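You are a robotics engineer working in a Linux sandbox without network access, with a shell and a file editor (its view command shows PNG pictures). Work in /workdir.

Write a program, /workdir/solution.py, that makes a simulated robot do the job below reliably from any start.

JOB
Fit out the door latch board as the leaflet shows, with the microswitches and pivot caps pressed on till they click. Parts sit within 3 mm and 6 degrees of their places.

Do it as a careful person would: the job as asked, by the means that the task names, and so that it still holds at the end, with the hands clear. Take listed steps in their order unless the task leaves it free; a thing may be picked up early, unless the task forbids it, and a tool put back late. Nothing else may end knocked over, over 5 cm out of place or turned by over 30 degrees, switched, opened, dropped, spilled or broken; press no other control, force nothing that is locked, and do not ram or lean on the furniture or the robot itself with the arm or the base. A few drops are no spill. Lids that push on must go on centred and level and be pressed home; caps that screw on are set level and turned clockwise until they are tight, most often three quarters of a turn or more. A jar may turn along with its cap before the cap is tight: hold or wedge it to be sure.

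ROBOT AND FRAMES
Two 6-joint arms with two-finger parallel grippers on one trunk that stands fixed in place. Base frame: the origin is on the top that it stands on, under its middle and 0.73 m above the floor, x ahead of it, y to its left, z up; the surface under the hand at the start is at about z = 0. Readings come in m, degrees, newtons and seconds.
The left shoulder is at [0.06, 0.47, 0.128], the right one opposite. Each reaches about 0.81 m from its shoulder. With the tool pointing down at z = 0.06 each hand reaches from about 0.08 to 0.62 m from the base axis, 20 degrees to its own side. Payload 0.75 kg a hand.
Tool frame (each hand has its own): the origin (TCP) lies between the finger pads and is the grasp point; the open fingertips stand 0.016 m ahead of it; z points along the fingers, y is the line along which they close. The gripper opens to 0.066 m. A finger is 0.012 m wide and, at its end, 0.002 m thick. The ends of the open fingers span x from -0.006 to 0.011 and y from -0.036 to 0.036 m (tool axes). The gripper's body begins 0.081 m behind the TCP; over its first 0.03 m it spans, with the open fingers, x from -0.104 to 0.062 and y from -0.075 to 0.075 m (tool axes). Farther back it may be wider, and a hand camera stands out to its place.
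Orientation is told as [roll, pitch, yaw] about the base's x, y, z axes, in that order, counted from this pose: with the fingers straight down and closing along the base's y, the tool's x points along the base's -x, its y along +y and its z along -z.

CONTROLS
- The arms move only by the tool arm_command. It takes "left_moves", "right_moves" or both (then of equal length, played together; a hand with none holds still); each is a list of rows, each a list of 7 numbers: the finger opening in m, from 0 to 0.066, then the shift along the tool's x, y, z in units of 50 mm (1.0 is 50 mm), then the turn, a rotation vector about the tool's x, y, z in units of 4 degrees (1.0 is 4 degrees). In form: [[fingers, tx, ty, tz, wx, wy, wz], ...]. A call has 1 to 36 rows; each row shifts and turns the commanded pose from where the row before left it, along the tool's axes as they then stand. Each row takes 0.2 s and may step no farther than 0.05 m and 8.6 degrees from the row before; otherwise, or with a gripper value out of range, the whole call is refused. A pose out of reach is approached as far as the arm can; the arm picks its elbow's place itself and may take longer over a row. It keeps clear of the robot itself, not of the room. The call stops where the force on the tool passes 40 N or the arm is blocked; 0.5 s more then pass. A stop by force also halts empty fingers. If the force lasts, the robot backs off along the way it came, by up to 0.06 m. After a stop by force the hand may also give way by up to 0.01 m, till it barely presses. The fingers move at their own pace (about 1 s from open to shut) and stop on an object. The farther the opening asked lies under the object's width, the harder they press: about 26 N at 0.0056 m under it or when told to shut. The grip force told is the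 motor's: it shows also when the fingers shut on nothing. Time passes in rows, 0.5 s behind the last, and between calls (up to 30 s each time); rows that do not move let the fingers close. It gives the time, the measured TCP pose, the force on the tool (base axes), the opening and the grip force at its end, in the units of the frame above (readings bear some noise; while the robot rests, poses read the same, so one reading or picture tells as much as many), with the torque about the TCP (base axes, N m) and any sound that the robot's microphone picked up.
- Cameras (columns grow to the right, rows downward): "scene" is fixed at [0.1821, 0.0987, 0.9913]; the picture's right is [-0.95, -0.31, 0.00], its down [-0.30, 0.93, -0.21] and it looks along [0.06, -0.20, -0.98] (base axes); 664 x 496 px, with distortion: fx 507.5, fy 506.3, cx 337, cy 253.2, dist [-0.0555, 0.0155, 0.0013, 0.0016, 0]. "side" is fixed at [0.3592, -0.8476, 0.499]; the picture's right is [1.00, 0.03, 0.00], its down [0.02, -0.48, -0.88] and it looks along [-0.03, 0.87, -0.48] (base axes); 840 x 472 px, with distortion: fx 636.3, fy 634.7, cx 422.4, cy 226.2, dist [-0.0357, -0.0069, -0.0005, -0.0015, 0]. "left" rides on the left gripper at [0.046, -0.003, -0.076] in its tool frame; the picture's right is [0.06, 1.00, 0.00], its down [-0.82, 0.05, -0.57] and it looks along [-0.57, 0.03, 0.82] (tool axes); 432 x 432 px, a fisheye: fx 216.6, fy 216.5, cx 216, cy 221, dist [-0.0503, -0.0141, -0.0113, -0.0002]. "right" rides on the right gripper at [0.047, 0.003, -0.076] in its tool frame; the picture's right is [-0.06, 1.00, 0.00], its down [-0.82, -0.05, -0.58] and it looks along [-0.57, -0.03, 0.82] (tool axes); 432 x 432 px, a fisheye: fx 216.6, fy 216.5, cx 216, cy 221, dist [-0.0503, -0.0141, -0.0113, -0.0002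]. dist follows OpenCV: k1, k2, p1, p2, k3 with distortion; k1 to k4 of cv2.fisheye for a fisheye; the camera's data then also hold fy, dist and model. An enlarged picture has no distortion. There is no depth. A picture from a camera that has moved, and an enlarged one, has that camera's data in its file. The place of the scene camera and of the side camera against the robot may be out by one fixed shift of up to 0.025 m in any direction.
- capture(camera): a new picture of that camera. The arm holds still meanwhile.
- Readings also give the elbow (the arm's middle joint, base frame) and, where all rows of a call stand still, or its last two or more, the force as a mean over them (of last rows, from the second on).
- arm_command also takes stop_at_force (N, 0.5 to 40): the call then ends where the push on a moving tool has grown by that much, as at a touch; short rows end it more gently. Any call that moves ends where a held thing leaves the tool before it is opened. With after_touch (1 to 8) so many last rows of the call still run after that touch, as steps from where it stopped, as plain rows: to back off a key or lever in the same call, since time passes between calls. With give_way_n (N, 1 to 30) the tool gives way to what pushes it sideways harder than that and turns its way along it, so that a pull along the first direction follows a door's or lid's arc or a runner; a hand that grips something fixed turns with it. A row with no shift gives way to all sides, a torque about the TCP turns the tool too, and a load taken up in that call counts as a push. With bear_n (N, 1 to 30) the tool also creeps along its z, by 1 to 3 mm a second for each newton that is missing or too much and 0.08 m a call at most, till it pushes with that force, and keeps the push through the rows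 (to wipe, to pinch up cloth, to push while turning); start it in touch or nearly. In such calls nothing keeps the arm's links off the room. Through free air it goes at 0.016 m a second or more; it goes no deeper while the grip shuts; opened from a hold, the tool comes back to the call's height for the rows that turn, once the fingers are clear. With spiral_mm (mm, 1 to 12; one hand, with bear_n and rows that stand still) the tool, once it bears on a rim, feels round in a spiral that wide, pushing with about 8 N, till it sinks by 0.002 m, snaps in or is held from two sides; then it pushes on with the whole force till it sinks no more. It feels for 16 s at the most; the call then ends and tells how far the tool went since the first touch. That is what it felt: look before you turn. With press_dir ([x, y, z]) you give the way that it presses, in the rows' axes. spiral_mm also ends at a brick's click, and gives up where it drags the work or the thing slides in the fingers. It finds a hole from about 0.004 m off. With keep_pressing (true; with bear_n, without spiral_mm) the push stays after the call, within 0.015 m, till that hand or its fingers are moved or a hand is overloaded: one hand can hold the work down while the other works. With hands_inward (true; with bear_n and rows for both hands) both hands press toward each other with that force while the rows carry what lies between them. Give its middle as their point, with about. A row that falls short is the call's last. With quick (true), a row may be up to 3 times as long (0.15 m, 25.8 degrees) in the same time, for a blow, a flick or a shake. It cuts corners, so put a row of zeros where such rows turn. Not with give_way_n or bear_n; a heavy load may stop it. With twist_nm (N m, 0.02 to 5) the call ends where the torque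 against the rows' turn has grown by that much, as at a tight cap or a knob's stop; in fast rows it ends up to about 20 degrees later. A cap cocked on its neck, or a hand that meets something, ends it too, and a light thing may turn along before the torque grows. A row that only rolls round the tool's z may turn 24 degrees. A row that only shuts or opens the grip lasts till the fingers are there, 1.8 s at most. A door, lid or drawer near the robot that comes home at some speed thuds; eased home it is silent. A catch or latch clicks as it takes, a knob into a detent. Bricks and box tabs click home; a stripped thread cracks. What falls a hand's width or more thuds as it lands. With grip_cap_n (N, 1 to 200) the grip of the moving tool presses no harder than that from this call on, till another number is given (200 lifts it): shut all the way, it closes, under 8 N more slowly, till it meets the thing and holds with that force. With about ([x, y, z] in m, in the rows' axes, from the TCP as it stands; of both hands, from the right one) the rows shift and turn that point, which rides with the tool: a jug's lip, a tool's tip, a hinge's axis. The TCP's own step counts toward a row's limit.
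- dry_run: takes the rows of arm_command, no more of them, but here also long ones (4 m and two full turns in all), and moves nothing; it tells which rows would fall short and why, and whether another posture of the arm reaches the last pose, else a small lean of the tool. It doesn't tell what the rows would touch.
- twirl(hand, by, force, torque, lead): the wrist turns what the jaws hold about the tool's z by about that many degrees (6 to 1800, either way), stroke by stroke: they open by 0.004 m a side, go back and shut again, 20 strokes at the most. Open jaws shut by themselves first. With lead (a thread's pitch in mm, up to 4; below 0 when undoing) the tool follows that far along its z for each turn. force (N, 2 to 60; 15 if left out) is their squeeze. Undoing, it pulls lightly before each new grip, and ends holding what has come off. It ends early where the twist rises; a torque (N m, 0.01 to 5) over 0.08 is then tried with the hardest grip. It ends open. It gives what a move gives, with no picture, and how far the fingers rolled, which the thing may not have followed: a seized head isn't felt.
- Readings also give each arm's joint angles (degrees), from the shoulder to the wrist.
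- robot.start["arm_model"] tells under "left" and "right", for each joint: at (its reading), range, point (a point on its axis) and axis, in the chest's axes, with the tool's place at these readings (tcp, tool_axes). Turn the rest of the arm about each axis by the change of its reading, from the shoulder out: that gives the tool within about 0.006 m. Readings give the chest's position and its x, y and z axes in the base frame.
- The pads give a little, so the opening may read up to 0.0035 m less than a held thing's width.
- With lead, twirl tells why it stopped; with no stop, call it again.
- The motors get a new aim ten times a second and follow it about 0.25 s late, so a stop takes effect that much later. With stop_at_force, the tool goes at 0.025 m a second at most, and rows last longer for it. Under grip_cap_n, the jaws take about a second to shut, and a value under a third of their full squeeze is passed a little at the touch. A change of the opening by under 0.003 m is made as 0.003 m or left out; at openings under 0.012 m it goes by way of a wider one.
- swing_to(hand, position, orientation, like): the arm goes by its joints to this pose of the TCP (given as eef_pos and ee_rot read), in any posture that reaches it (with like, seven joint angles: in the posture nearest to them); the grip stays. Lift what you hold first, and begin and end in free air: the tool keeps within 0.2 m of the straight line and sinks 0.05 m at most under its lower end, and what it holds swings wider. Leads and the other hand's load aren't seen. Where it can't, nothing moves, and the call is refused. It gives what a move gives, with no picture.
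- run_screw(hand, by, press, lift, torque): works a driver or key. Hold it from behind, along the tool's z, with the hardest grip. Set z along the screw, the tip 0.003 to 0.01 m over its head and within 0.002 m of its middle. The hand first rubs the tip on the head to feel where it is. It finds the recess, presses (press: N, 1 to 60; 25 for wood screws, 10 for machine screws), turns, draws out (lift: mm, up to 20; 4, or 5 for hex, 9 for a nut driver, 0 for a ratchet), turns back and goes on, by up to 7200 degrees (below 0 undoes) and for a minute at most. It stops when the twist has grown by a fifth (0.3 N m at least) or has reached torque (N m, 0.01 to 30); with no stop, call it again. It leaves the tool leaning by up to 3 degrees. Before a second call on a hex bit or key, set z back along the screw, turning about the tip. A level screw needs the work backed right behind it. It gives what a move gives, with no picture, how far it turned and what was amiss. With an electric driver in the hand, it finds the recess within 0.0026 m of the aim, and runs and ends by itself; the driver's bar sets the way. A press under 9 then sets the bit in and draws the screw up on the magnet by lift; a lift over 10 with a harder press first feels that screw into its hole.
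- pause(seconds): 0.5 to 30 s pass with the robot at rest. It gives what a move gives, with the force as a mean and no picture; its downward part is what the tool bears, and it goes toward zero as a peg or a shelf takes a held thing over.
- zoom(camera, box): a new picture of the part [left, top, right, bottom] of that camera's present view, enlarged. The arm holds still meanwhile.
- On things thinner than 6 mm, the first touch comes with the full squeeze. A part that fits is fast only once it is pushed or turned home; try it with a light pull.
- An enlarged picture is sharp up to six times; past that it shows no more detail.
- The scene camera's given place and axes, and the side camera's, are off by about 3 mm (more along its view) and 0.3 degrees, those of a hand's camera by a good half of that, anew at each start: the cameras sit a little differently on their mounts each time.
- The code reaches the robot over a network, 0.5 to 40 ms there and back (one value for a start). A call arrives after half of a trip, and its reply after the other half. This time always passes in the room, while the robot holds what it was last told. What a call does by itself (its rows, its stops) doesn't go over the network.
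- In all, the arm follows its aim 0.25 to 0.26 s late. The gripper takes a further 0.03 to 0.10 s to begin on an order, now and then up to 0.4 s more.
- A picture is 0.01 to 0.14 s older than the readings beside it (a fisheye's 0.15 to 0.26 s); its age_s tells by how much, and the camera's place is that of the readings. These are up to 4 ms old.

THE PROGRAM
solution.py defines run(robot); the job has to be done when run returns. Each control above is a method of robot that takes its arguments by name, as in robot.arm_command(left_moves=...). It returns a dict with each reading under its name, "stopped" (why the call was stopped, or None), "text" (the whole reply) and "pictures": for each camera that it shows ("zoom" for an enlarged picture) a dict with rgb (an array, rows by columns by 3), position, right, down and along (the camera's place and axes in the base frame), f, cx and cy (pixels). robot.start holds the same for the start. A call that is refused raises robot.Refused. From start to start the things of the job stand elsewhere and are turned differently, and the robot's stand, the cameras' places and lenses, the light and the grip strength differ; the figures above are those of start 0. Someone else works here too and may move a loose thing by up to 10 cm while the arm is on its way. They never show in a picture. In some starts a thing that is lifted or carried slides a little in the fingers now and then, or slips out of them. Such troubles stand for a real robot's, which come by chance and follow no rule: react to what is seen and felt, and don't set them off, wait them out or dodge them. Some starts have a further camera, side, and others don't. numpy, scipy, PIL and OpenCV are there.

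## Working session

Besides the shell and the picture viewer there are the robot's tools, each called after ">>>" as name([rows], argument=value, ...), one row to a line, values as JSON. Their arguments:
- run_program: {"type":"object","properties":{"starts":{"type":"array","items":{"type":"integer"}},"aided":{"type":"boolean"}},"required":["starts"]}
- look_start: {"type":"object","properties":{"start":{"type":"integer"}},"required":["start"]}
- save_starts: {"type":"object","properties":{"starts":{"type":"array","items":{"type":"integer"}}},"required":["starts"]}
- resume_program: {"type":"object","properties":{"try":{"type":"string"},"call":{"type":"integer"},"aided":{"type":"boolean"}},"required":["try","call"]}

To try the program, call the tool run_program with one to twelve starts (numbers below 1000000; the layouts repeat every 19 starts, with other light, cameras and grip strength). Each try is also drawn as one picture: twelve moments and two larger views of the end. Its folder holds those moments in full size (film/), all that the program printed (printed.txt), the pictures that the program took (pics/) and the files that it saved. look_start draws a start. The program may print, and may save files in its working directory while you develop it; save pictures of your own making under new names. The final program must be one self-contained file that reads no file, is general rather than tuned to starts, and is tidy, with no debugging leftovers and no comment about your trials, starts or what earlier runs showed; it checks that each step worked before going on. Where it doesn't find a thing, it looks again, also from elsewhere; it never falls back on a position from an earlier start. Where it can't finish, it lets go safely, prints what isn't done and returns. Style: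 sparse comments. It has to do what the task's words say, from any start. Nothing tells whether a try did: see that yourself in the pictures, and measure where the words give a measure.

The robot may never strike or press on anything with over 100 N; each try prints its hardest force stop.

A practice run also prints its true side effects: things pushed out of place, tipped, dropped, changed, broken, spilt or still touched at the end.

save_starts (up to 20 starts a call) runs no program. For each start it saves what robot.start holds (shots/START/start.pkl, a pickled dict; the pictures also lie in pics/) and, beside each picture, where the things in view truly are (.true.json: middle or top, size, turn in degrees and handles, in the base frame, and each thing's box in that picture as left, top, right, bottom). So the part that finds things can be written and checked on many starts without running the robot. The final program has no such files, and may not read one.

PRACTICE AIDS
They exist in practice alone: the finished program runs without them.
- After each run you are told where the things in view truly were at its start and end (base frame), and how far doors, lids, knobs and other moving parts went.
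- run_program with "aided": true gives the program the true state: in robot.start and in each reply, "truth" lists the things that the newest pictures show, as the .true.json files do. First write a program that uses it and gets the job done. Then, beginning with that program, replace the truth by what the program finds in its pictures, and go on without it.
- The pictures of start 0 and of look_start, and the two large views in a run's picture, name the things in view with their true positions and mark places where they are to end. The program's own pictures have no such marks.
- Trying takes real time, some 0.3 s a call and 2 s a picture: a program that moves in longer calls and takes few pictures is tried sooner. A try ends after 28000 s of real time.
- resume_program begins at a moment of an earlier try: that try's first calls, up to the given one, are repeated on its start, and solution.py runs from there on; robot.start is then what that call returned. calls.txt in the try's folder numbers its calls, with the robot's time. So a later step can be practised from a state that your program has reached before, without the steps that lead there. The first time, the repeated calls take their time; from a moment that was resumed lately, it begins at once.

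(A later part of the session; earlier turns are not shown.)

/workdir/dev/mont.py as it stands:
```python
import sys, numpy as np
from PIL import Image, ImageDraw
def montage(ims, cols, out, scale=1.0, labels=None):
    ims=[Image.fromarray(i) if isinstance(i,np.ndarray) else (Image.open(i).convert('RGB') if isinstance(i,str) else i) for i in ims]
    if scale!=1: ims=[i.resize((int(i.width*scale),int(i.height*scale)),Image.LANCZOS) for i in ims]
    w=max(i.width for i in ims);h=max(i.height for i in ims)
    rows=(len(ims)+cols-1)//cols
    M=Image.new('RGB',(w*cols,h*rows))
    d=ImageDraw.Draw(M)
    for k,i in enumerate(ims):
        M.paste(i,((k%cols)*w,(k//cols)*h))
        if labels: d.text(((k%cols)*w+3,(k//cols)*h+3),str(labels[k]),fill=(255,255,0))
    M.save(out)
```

View /workdir/v/a.png

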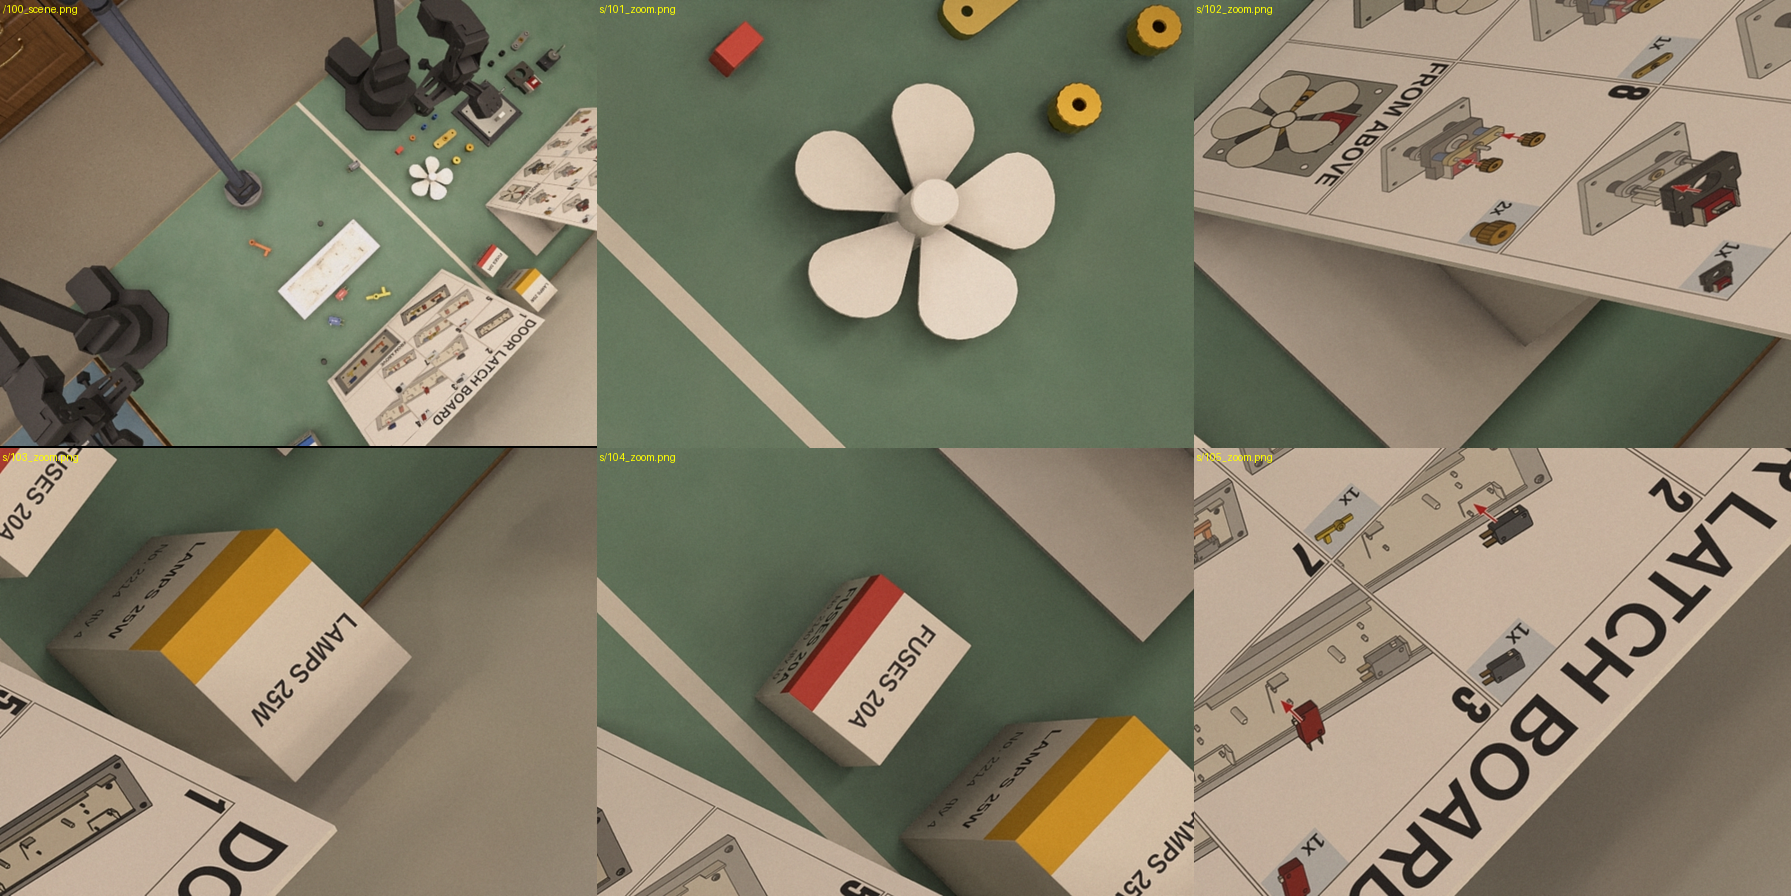

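```bash
cd /workdir && ls && wc -l src/*.py dev/*.py && cat dev/core.py dev/main.py dev/devtools.py dev/sum.sh
```

```text
dev
pics
runs
shots
solution.py
src
start0
v
  168 src/a_geom.py
   74 src/b_models.py
  165 src/c_view.py
   62 src/d_table.py
  216 src/e_arm.py
   76 src/f_parts.py
   89 src/g_room.py
  394 src/h_job.py
   54 dev/arm0.py
   42 dev/ba.py
   48 dev/base0.py
   16 dev/core.py
   27 dev/devtools.py
    9 dev/main.py
   13 dev/mont.py
   17 dev/plot.py
   34 dev/shapes.py
   27 dev/t1.py
   44 dev/t10.py
   10 dev/t11.py
    5 dev/t12.py
   59 dev/t13.py
   22 dev/t14.py
   12 dev/t15.py
   21 dev/t16.py
   22 dev/t17.py
    7 dev/t18.py
   31 dev/t19.py
   14 dev/t2.py
   26 dev/t20.py
   17 dev/t21.py
   24 dev/t3.py
   11 dev/t4.py
   22 dev/t5.py
   22 dev/t6.py
   28 dev/t7.py
   13 dev/t8.py
   17 dev/t9.py
 1958 total
import glob,pickle,sys,os
for f in sorted(glob.glob('/workdir/src/[a-y]_*.py')): exec(compile(open(f).read(),f,'exec'))
from mont import montage
from PIL import Image
np.set_printoptions(suppress=True,linewidth=200)
def draw(view,items,scale=2,gamma=1):
    im=cv2.resize((255*(view.rgb/255.)**gamma).astype(np.uint8),None,fx=scale,fy=scale,interpolation=cv2.INTER_CUBIC)
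    for it in items:
        shape,T=it[:2];col=it[2] if len(it)>2 else (255,0,0)
        i,uv,n=view.outline(shape,T,it[3] if len(it)>3 else ())
        for u in np.rint((uv+0.5)*scale-0.5).astype(int): im[u[1]:u[1]+1+(scale>1.5),u[0]:u[0]+1+(scale>1.5)]=col
    return im
import json
def loadpic(path):
    d=json.load(open(path[:-4]+'.json'));d['rgb']=np.array(Image.open(path).convert('RGB'));return d
LOG=[]
import sys; sys.path.insert(0,'/workdir/dev')
from devtools import *
def run(robot):
    job=Job(Count(robot))
    try: job.run()
    finally:
        pickle.dump(LOG,open('log.pkl','wb'))
        open('end.txt','w').write('\n'.join(f'{p.name} {p.fitted}' for p in job.room.parts))
        print('FITTED',sum(p.fitted for p in job.room.parts),'\n'+'.'*2100)
from core import *
import core,time
SHOTS=[0]
def shot(tag,view,items,gamma=1):
    SHOTS[0]+=1;Image.fromarray(draw(view,items,2,gamma)).save(f'o{Count.n:03d}_{tag}.jpg',quality=85)
core.shot=shot
class Count:
    n=0
    def __init__(s,robot,n=0): s._r=robot;Count.n=n;s.start=robot.start;s.Refused=robot.Refused;s.last=robot.start
    def __getattr__(s,k):
        f=getattr(s._r,k)
        def g(*a,**kw):
            Count.n+=1;s.last=f(*a,**kw);return s.last
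        return g
def save(job,tag,**extra):
    r=job.robot;job.robot=job.room.robot=None
    keep=[a.reply for a in job.arms]
    for a in job.arms: a.robot=None;a.reply={k:v for k,v in a.reply.items() if k!='pictures'}
    pickle.dump((job,extra),open(f'ck{Count.n:03d}_{tag}.pkl','wb'));print('## checkpoint',Count.n,tag)
    job.robot=job.room.robot=r
    for a in job.arms: a.robot=r
core.save=save
def load(robot,run,n):
    job,extra=pickle.load(open(glob.glob(f'/workdir/runs/{run}/ck{n:03d}_*.pkl')[0],'rb'))
    r=Count(robot,n);job.robot=job.room.robot=r
    for a in job.arms: a.robot=r
    return job,extra
#!/bin/bash
for d in /workdir/runs/$1_*; do echo "== $(basename $d) $(grep FITTED $d/printed.txt)"; grep -E "^[a-zL].*: |stop:|Error|LOST|thud|heard: [^s]" $d/printed.txt | cut -c1-${2:-170} | uniq -c | head -${3:-8}; done
```

```bash
cd /workdir && cat src/a_geom.py src/b_models.py src/c_view.py
```

```text
"""Fits out the door latch board: three microswitches, two latch levers, two pivot caps.

Lengths are in mm. Poses are 4 x 4 matrices. Parts and board are found by fitting their
edges to pictures; every fine move is judged in the hand camera's own frame.
"""
import copy
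import itertools

import cv2
import numpy as np
from scipy.optimize import least_squares
from scipy.spatial import ConvexHull
from scipy.spatial.transform import Rotation

norm = np.linalg.norm
UP = np.array([0.0, 0.0, 1.0])
PIXEL_ORIGIN = -0.5
EDGE_CONTRAST = 8.0


# ---------------------------------------------------------------- poses

def pose(p=(0, 0, 0), R=None):
    T = np.eye(4)
    T[:3, 3] = p
    if R is not None:
        T[:3, :3] = R
    return T


def rot(degrees):
    return Rotation.from_rotvec(np.asarray(degrees, float), degrees=True).as_matrix()


def flat(x, y, z=0.0, yaw=0.0):
    return pose((x, y, z), rot([0, 0, yaw]))


def inv(T):
    return pose(-T[:3, :3].T @ T[:3, 3], T[:3, :3].T)


def raised(T, z):
    return pose((0, 0, z)) @ T


def at_height(T, z):
    return raised(T, z - T[2, 3])


def nudge(d):
    return pose(d[:3], rot(d[3:]))


def twist(T):
    return np.r_[T[:3, 3], Rotation.from_matrix(T[:3, :3]).as_rotvec(degrees=True)]


def offset(A, B):
    """From pose A to pose B: shift and turn, along the outer axes."""
    return np.r_[B[:3, 3] - A[:3, 3], twist(B @ inv(A))[3:]]


def apply(T, X):
    return np.asarray(X, float) @ T[:3, :3].T + T[:3, 3]


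def yaw_of(T):
    return np.degrees(np.arctan2(T[1, 0], T[0, 0]))


def tilt_of(T):
    return np.degrees(np.arccos(np.clip(T[2, 2], -1, 1)))


def wrap(degrees):
    return (degrees + 180) % 360 - 180


def unit(v):
    return v / (norm(v, axis=-1, keepdims=True) + 1e-12)


# ---------------------------------------------------------------- shapes

def box(x0, x1, y0, y1, z0, z1, r=0.0):
    if r == 0:
        return np.array(list(itertools.product((x0, x1), (y0, y1), (z0, z1))), float)
    arc = [(np.cos(a), np.sin(a)) for a in np.radians([0, 22.5, 45, 67.5, 90])]
    octant = np.array([d for c, s in arc[:-1] for d in ((c, s, 0), (0, c, s), (s, 0, c))])
    signs = box(-1, 1, -1, 1, -1, 1)
    core = box(x0 + r, x1 - r, y0 + r, y1 - r, z0 + r, z1 - r)
    return (core[:, None] + r * signs[:, None] * octant).reshape(-1, 3)


def ring(x, y, z, r, n=32):
    a = np.arange(n) * 2 * np.pi / n
    return np.c_[x + r * np.cos(a), y + r * np.sin(a), np.full(n, float(z))]


def lathe(x, y, profile, n=32):
    return np.vstack([ring(x, y, z, r, n) for r, z in profile])


def slab(hx, hy, r, z0, z1):
    a = np.radians(np.linspace(0, 90, 6))
    corner = np.c_[hx - r + r * np.cos(a), hy - r + r * np.sin(a)]
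    outline = np.vstack([corner * s for s in ((1, 1), (-1, 1), (-1, -1), (1, -1))])
    return np.vstack([np.c_[outline, np.full(len(outline), float(z))] for z in (z0, z1)])


class Shape:
    """Convex solids, and closed marks (outline, normal) on their faces."""

    def __init__(self, solids, marks=(), spacing=1.0):
        self.solids = solids
        self.vertices = np.vstack(list(solids) + [m for m, _ in marks])
        self.planes, edges, first = [], [], 0
        for k, V in enumerate(solids):
            hull = ConvexHull(V)
            self.planes.append(np.unique(hull.equations.round(5), axis=0))
            normals = hull.equations[:, :3]
            for a, (corners, neighbours) in enumerate(zip(hull.simplices, hull.neighbors)):
                for c, b in enumerate(neighbours):
                    bend = normals[a] @ normals[b]
                    if a < b and bend < 0.9999:
                        i, j = np.delete(corners, c) + first
                        edges.append((i, j, k, bend < 0.88, *normals[a], *normals[b]))
            first += len(V)
        for outline, normal in marks:
            n = len(outline)
            edges += [(first + i, first + (i + 1) % n, -1, True, *normal, *normal) for i in range(n)]
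            first += n
        edges = np.array(edges, float)
        ends = edges[:, :2].astype(int)
        length = norm(self.vertices[ends[:, 1]] - self.vertices[ends[:, 0]], axis=1)
        count = np.floor(length / spacing + (np.arange(len(ends)) * 0.618) % 1).astype(int)
        which = np.repeat(np.arange(len(ends)), count)
        self.ends = ends[which]
        self.along = np.concatenate([(np.arange(n) + 0.5) / n for n in count if n])[:, None]
        A, B = self.vertices[self.ends[:, 0]], self.vertices[self.ends[:, 1]]
        self.points, self.tangents = A + self.along * (B - A), unit(B - A)
        self.owner, self.sharp = edges[which, 2].astype(int), edges[which, 3] > 0
        self.normals = edges[which, 4:].reshape(-1, 2, 3)
        corners = np.vstack(solids)
        self.centre = (corners.min(0) + corners.max(0)) / 2
        self.radius = norm(corners - self.centre, axis=1).max()

    def hides(self, X, eye, owner=None, grow=-0.02):
        """Which of the points X a solid hides from the eye."""
        hidden = np.zeros(len(X), bool)
        ray = unit(eye - X)
        for k, (V, planes) in enumerate(zip(self.solids, self.planes)):
            middle = V.mean(0)
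            near = norm(np.cross(middle - X, ray), axis=1) < norm(V - middle, axis=1).max() + abs(grow)
            near = np.flatnonzero(near & ~hidden & (True if owner is None else owner != k))
            out = X[near] @ planes[:, :3].T + planes[:, 3] - grow
            rate = ray[near] @ planes[:, :3].T
            t = -out / np.where(np.abs(rate) < 1e-9, 1e-9, rate)
            enter = np.where(rate < 0, t, 0).max(1, initial=0)
            leave = np.where(rate >= 0, t, np.inf).min(1, initial=np.inf)
            hidden[near] = (leave > enter + 0.05) & (enter < norm(eye - X[near], axis=1))
        return hidden

    def visible(self, eye):
        facing = np.einsum('nij,nj->ni', self.normals, eye - self.points) > 0
        i = np.flatnonzero((facing[:, 0] != facing[:, 1]) | (self.sharp & facing[:, 0]))
        return i[~self.hides(self.points[i], eye, self.owner[i])]


# ---------------------------------------------------------------- the board and its parts

PLATE, PAD, PIN_TOP, POST_TOP, HUB = 17.0, 20.0, 27.3, 38.2, 14.0
SEATS = {'grey': flat(-78, 21, PAD), 'red': flat(12, -4, PAD, 90), 'blue': flat(84, 21, PAD)}
POSTS = ((-40, -14), (52, -14))
HOLES = ((11, 5), (-11, -5))


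def board_shape(spacing):
    solids = [box(-139, 139, -51, 51, 0, 13.8, 0.85), box(-117.6, 117.6, -38, 38, 13.8, PLATE),
              box(-117.6, 117.6, 36.25, 38, PLATE, 20)]
    solids += [box(a, b, -38, -35.65, PLATE, 26) for a, b in ((-117.6, -97.2), (-78.8, 72.8), (91.2, 117.6))]
    catch = ((-18.05, PLATE), (-15.5, PLATE), (-15.5, 26.6), (-16.9, 30.2), (-18.05, 30.2))
    for seat in SEATS.values():
        T = pose((0, 0, -PAD)) @ seat
        solids.append(apply(T, box(-14.7, 14.7, -8.75, 8.75, PLATE, PAD)))
        solids.append(apply(T, [(x, y, z) for y in (-7, 7) for x, z in catch]))
        solids += [apply(T, lathe(x, y, [(1.45, PAD), (1.45, PIN_TOP - 1.4), (0.67, PIN_TOP)], 24)) for x, y in HOLES]
    solids += [lathe(x, y, [(2.92, PLATE), (2.92, POST_TOP - 1.2), (2.0, POST_TOP)]) for x, y in POSTS]
    solids += [lathe(x, y, [(1.78, PLATE), (1.78, 22.5), (0.72, 24)], 24) for x in (-68, 87) for y in (-21.2, -6.8)]
    screws = [(x, y, 13.8) for x in (-131, 131) for y in (-43, 43)] + [(-108, -22, PLATE), (108, -22, PLATE)]
    dome = np.radians([0, 25, 45, 65, 85])
    solids += [lathe(x, y, zip(3.8 * np.cos(dome), z + 2.4 * np.sin(dome)), 24) for x, y, z in screws]
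    return Shape(solids, spacing=spacing)


def switch_shape(spacing):
    solids = [slab(15, 9, 1.75, 0, 11), box(-10, -6, -12, -8, 3.45, 7.55, 0.7)]
    solids += [box(14, 24.9, y - 0.4, y + 0.4, 2.45, 8.5) for y in (-5, 5)]
    return Shape(solids, [(ring(x, y, 11, 1.75, 24), UP) for x, y in HOLES], spacing)


def lever_shape(x0, x1, nose, spacing):
    solids = [lathe(0, 0, [(7.5, 0), (7.5, HUB - 0.6), (6.9, HUB)], 48), box(x0, x1, -4, 4, 0, 6.9, 0.7),
              box(nose - 4, nose + 4, 3, 20, 0, 9.9, 1.2)]
    return Shape(solids, [(ring(0, 0, HUB, 3.27), UP)], spacing)


def cap_shape(spacing):
    return Shape([lathe(0, 0, [(7.5, 0), (7.5, 10.3), (6.07, 11.95)], 48)], spacing=spacing)


BOARD = board_shape(1.5)
BOARD_TOP = Shape([box(-138.6, 138.6, -50.6, 50.6, 13.3, 13.8)], spacing=2)
SWITCH, CAP = switch_shape(0.6), cap_shape(0.5)
ORANGE, YELLOW = lever_shape(-54, -5, -46, 0.7), lever_shape(-25, 40, 24, 0.7)


# The hand's frame lies between the fingertips, z up along the fingers, the camera on its -x side.
FINGERTIPS = pose((3.4, 0, 16), np.diag([-1.0, 1, -1]))
PAD_MIDDLE = 1.5


def finger(gap, length):
    tip = np.array([(5, 0, 0), (-5, 0, 0), (-5, 1.57, 0), (5, 1.57, 0)])
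    taper = np.array([(0.36, 0.101, 1), (-0.18, 0.101, 1), (-0.18, 0.494, 1), (0.36, 0.494, 1)])
    return np.vstack([tip, tip + length * taper]) + (0, gap / 2 - 0.08, 0)


def both_sides(*solids):
    return [V * (1, side, 1) for V in solids for side in (1, -1)]


def finger_ends(gap):
    return np.vstack(both_sides(box(-7.6, 9.4, gap / 2, gap / 2 + 3, 0, 0)[::2]))


def jaws(gap):
    return both_sides(finger(gap, 80), box(-28, 12, 9, 38, 55, 88) + (0, gap / 2, 0))


HOUSING = Shape([box(-62, 110, -30, 30, 95, 170), box(-35, 35, -77, 77, 95, 170)], spacing=20).points


# ---------------------------------------------------------------- pictures and edge fitting

class View:
    def __init__(self, picture):
        self.rgb = np.asarray(picture['rgb'])
        self.h, self.w = self.rgb.shape[:2]
        u, _, vt = np.linalg.svd(np.array([picture[k] for k in ('right', 'down', 'along')], float).T)
        self.T = pose(1000 * np.asarray(picture['position'], float), u @ vt)
        self.f = np.array([picture['f'], picture.get('fy', picture['f'])], float)
        self.c = np.array([picture['cx'], picture['cy']], float) + PIXEL_ORIGIN
        self.dist = picture.get('dist')
        self.fisheye = picture.get('model') == 'fisheye'
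        self.image = cv2.GaussianBlur(self.rgb.astype(np.float32), (0, 0), 0.7)
        self.blocked = np.zeros((self.h, self.w), bool)

    def project(self, X):
        """Pixels of points given in the camera's frame."""
        X = np.atleast_2d(X)
        if self.fisheye:
            r = np.hypot(X[:, 0], X[:, 1]) + 1e-9
            a = np.minimum(np.arctan2(r, X[:, 2]), 1.25)
            bent = a * (1 + sum(k * a ** (2 * i + 2) for i, k in enumerate(self.dist)))
            return X[:, :2] * (bent / r)[:, None] * self.f + self.c
        x, y = (X[:, :2] / np.maximum(X[:, 2:], 1e-3)).T
        if self.dist is not None:
            k1, k2, p1, p2, k3 = self.dist
            r2 = np.minimum(x * x + y * y, 1.5)
            g = 1 + r2 * (k1 + r2 * (k2 + r2 * k3))
            x, y = (x * g + 2 * p1 * x * y + p2 * (r2 + 2 * x * x),
                    y * g + 2 * p2 * x * y + p1 * (r2 + 2 * y * y))
        return np.c_[x, y] * self.f + self.c

    def inside(self, uv, margin=3):
        ok = (uv >= margin).all(1) & (uv < (self.w - 1 - margin, self.h - 1 - margin)).all(1)
        if self.fisheye:
            ok &= norm(uv - (self.w / 2, self.h / 2), axis=1) < self.w / 2 - 10
        return ok

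    def clear(self, uv, margin=3):
        ok = self.inside(uv, margin)
        x, y = np.rint(uv[ok]).astype(int).T
        ok[ok] = ~self.blocked[y, x]
        return ok

    def block(self, solids, T, margin):
        """Marks what convex solids, posed at T in the camera's frame, cover."""
        mask = np.zeros((self.h, self.w), np.uint8)
        t = np.linspace(0, 1, 12)[:, None, None, None]
        for V in solids:
            X = apply(T, (t * V[:, None] + (1 - t) * V).reshape(-1, 3))
            uv = np.clip(self.project(X[X[:, 2] > 3]), -9000, 9000)
            cv2.fillConvexPoly(mask, cv2.convexHull(np.rint(uv).astype(np.int32)), 1)
        self.blocked |= cv2.dilate(mask, np.ones((2 * margin + 1,) * 2, np.uint8)) > 0

    def sample(self, uv, image=None):
        image = self.image if image is None else image
        grid = uv.reshape(len(uv), -1, 2).astype(np.float32)
        out = cv2.remap(image, grid[..., 0], grid[..., 1], cv2.INTER_LINEAR, borderMode=cv2.BORDER_REPLICATE)
        return out.reshape(uv.shape[:-1] + image.shape[2:])

    def outline(self, shape, T, others=()):
        """Visible edge points of a shape posed at T in the camera's frame: index, pixel, normal."""
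        i = shape.visible(inv(T)[:3, 3])
        X = apply(T, shape.points[i])
        uv = self.project(X)
        step = self.project(X + 0.05 * shape.tangents[i] @ T[:3, :3].T) - uv
        ok = self.clear(uv) & (X[:, 2] > 5) & (norm(step, axis=1) > 0.015 * self.f[0] / norm(X, axis=1))
        for other, To, grow in others:
            ok[ok] = ~other.hides(apply(inv(To), X[ok]), inv(To)[:3, 3], grow=grow)
        return i[ok], uv[ok], unit(step[ok])[:, ::-1] * (1, -1)

    def edges(self, uv, normal, reach):
        """Places and strengths of the colour steps along each normal."""
        s = np.arange(-reach - 1.5, reach + 1.6, 0.5)
        side = np.array([-1.0, 0.0, 1.0])[:, None] * (normal[:, ::-1] * (1, -1))[:, None, None]
        line = self.sample(uv[:, None, None] + s[:, None, None] * normal[:, None, None] + side).mean(2)
        g = norm(line[:, 4:] - line[:, :-4], axis=2) / np.sqrt(line[:, 2:-2].mean(2) / 128 + 0.1)
        a, b, c = g[:, :-2], g[:, 1:-1], g[:, 2:]
        peak = (b > a) & (b >= c)
        shifts = s[3:-3] + 0.25 * (a - c) / np.where(peak, a - 2 * b + c, -1)
        return shifts, np.where(peak, b, 0)


def match(shifts, strength, now, width):
    """The likeliest edge for each model point: its place, and a weight."""
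    firm = strength ** 2 / (strength ** 2 + EDGE_CONTRAST ** 2)
    score = firm * np.sqrt(strength) / (1 + ((shifts - now[:, None]) / width) ** 2)
    best = (np.arange(len(shifts)), score.argmax(1))
    return shifts[best], firm[best]


class Fit:
    def __init__(self, T, quality=0.0, count=0, information=None):
        self.T, self.quality, self.count, self.information = T, quality, count, information


def fit_shape(shape, views, T, spread, reaches=(8, 5, 3, 2), others=(), prior=None):
    """Refines the pose T of a shape in pictures taken from one place.

    spread tells how far T (or prior) may be out, along and about the shape's own axes.
    """
    prior = T if prior is None else prior
    stiff = np.diag(1 / np.asarray(spread, float) ** 2)
    H = stiff
    for reach in reaches:
        found = []
        for view in views:
            i, uv, normal = view.outline(shape, T, others)
            if len(i):
                found.append((view, shape.points[i], uv, normal, *view.edges(uv, normal, reach)))
        if not found:
            return Fit(T)
        for width in np.geomspace(reach / 2, max(reach / 5, 0.6), 4):
            H, b, good, count = stiff.copy(), -stiff @ twist(inv(prior) @ T), 0.0, 0
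            for view, P, uv, normal, shifts, strength in found:
                def shift(d):
                    return ((view.project(apply(T @ nudge(d), P)) - uv) * normal).sum(1)
                now = shift(np.zeros(6))
                J = np.array([shift(d) - now for d in 0.01 * np.eye(6)]).T / 0.01
                hit, firm = match(shifts, strength, now, width)
                miss = hit - now
                weight = firm / (1 + (miss / width) ** 2) ** 2 / (3 * width) ** 2
                H += J.T @ (J * weight[:, None])
                b += J.T @ (weight * miss)
                good += (firm * (np.abs(miss) < 1.2)).sum()
                count += len(P)
            T = T @ nudge(np.linalg.solve(H, b))
    return Fit(T, good / count, count, H - stiff)


def search_shape(shape, view, starts, span, others=(), keep=3):
    """Slides each start pose over the picture by up to span pixels; gives the best as (score, pose)."""
    cell = max(1.0, span / 20)
    small = cv2.resize(cv2.GaussianBlur(view.image, (0, 0), 0.5 * cell), None, fx=1 / cell, fy=1 / cell)
    gx, gy = (cv2.Sobel(small, cv2.CV_32F, *d) / 4 for d in ((1, 0), (0, 1)))
    light = np.sqrt(small.mean(2) / 128 + 0.1)
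    n = int(span / cell)
    maps = []
    for a in np.arange(12) * np.pi / 12:
        g = norm(gx * np.cos(a) + gy * np.sin(a), axis=2) / light
        across = norm(gy * np.cos(a) - gx * np.sin(a), axis=2) / light
        g = np.maximum(g - 1.5 * across, 0)
        maps.append(np.pad(g / (g + 2 * EDGE_CONTRAST), n + 2).astype(np.float32))
    windows = np.lib.stride_tricks.sliding_window_view(np.array(maps), (2 * n + 1, 2 * n + 1), (1, 2))
    results = []
    for T in starts:
        i, uv, normal = view.outline(shape, T, others)
        if len(i) < 12:
            continue
        some = slice(None, None, len(i) // 400 + 1)
        x, y = np.rint((uv[some] + 0.5) / cell + 1.5).astype(int).T
        k = np.rint(np.arctan2(normal[some, 1], normal[some, 0]) * 12 / np.pi).astype(int) % 12
        score = windows[k, y, x].mean(0)
        dy, dx = np.array(np.unravel_index(score.argmax(), score.shape)) - n
        X = apply(T, shape.points[i].mean(0))
        J = np.array([view.project(apply(pose(R=rot(w)), X))[0] for w in np.eye(3)]) - view.project(X)
        results.append((score.max(), pose(R=rot(np.linalg.pinv(J.T) @ (cell * dx, cell * dy))) @ T))
    return sorted(results, key=lambda r: -r[0])[:keep]


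def spun(T, centre, angles):
    """T turned about the line of sight to a point of the shape."""
    return [pose(R=rot(a * unit(apply(T, centre)))) @ T for a in angles]
```

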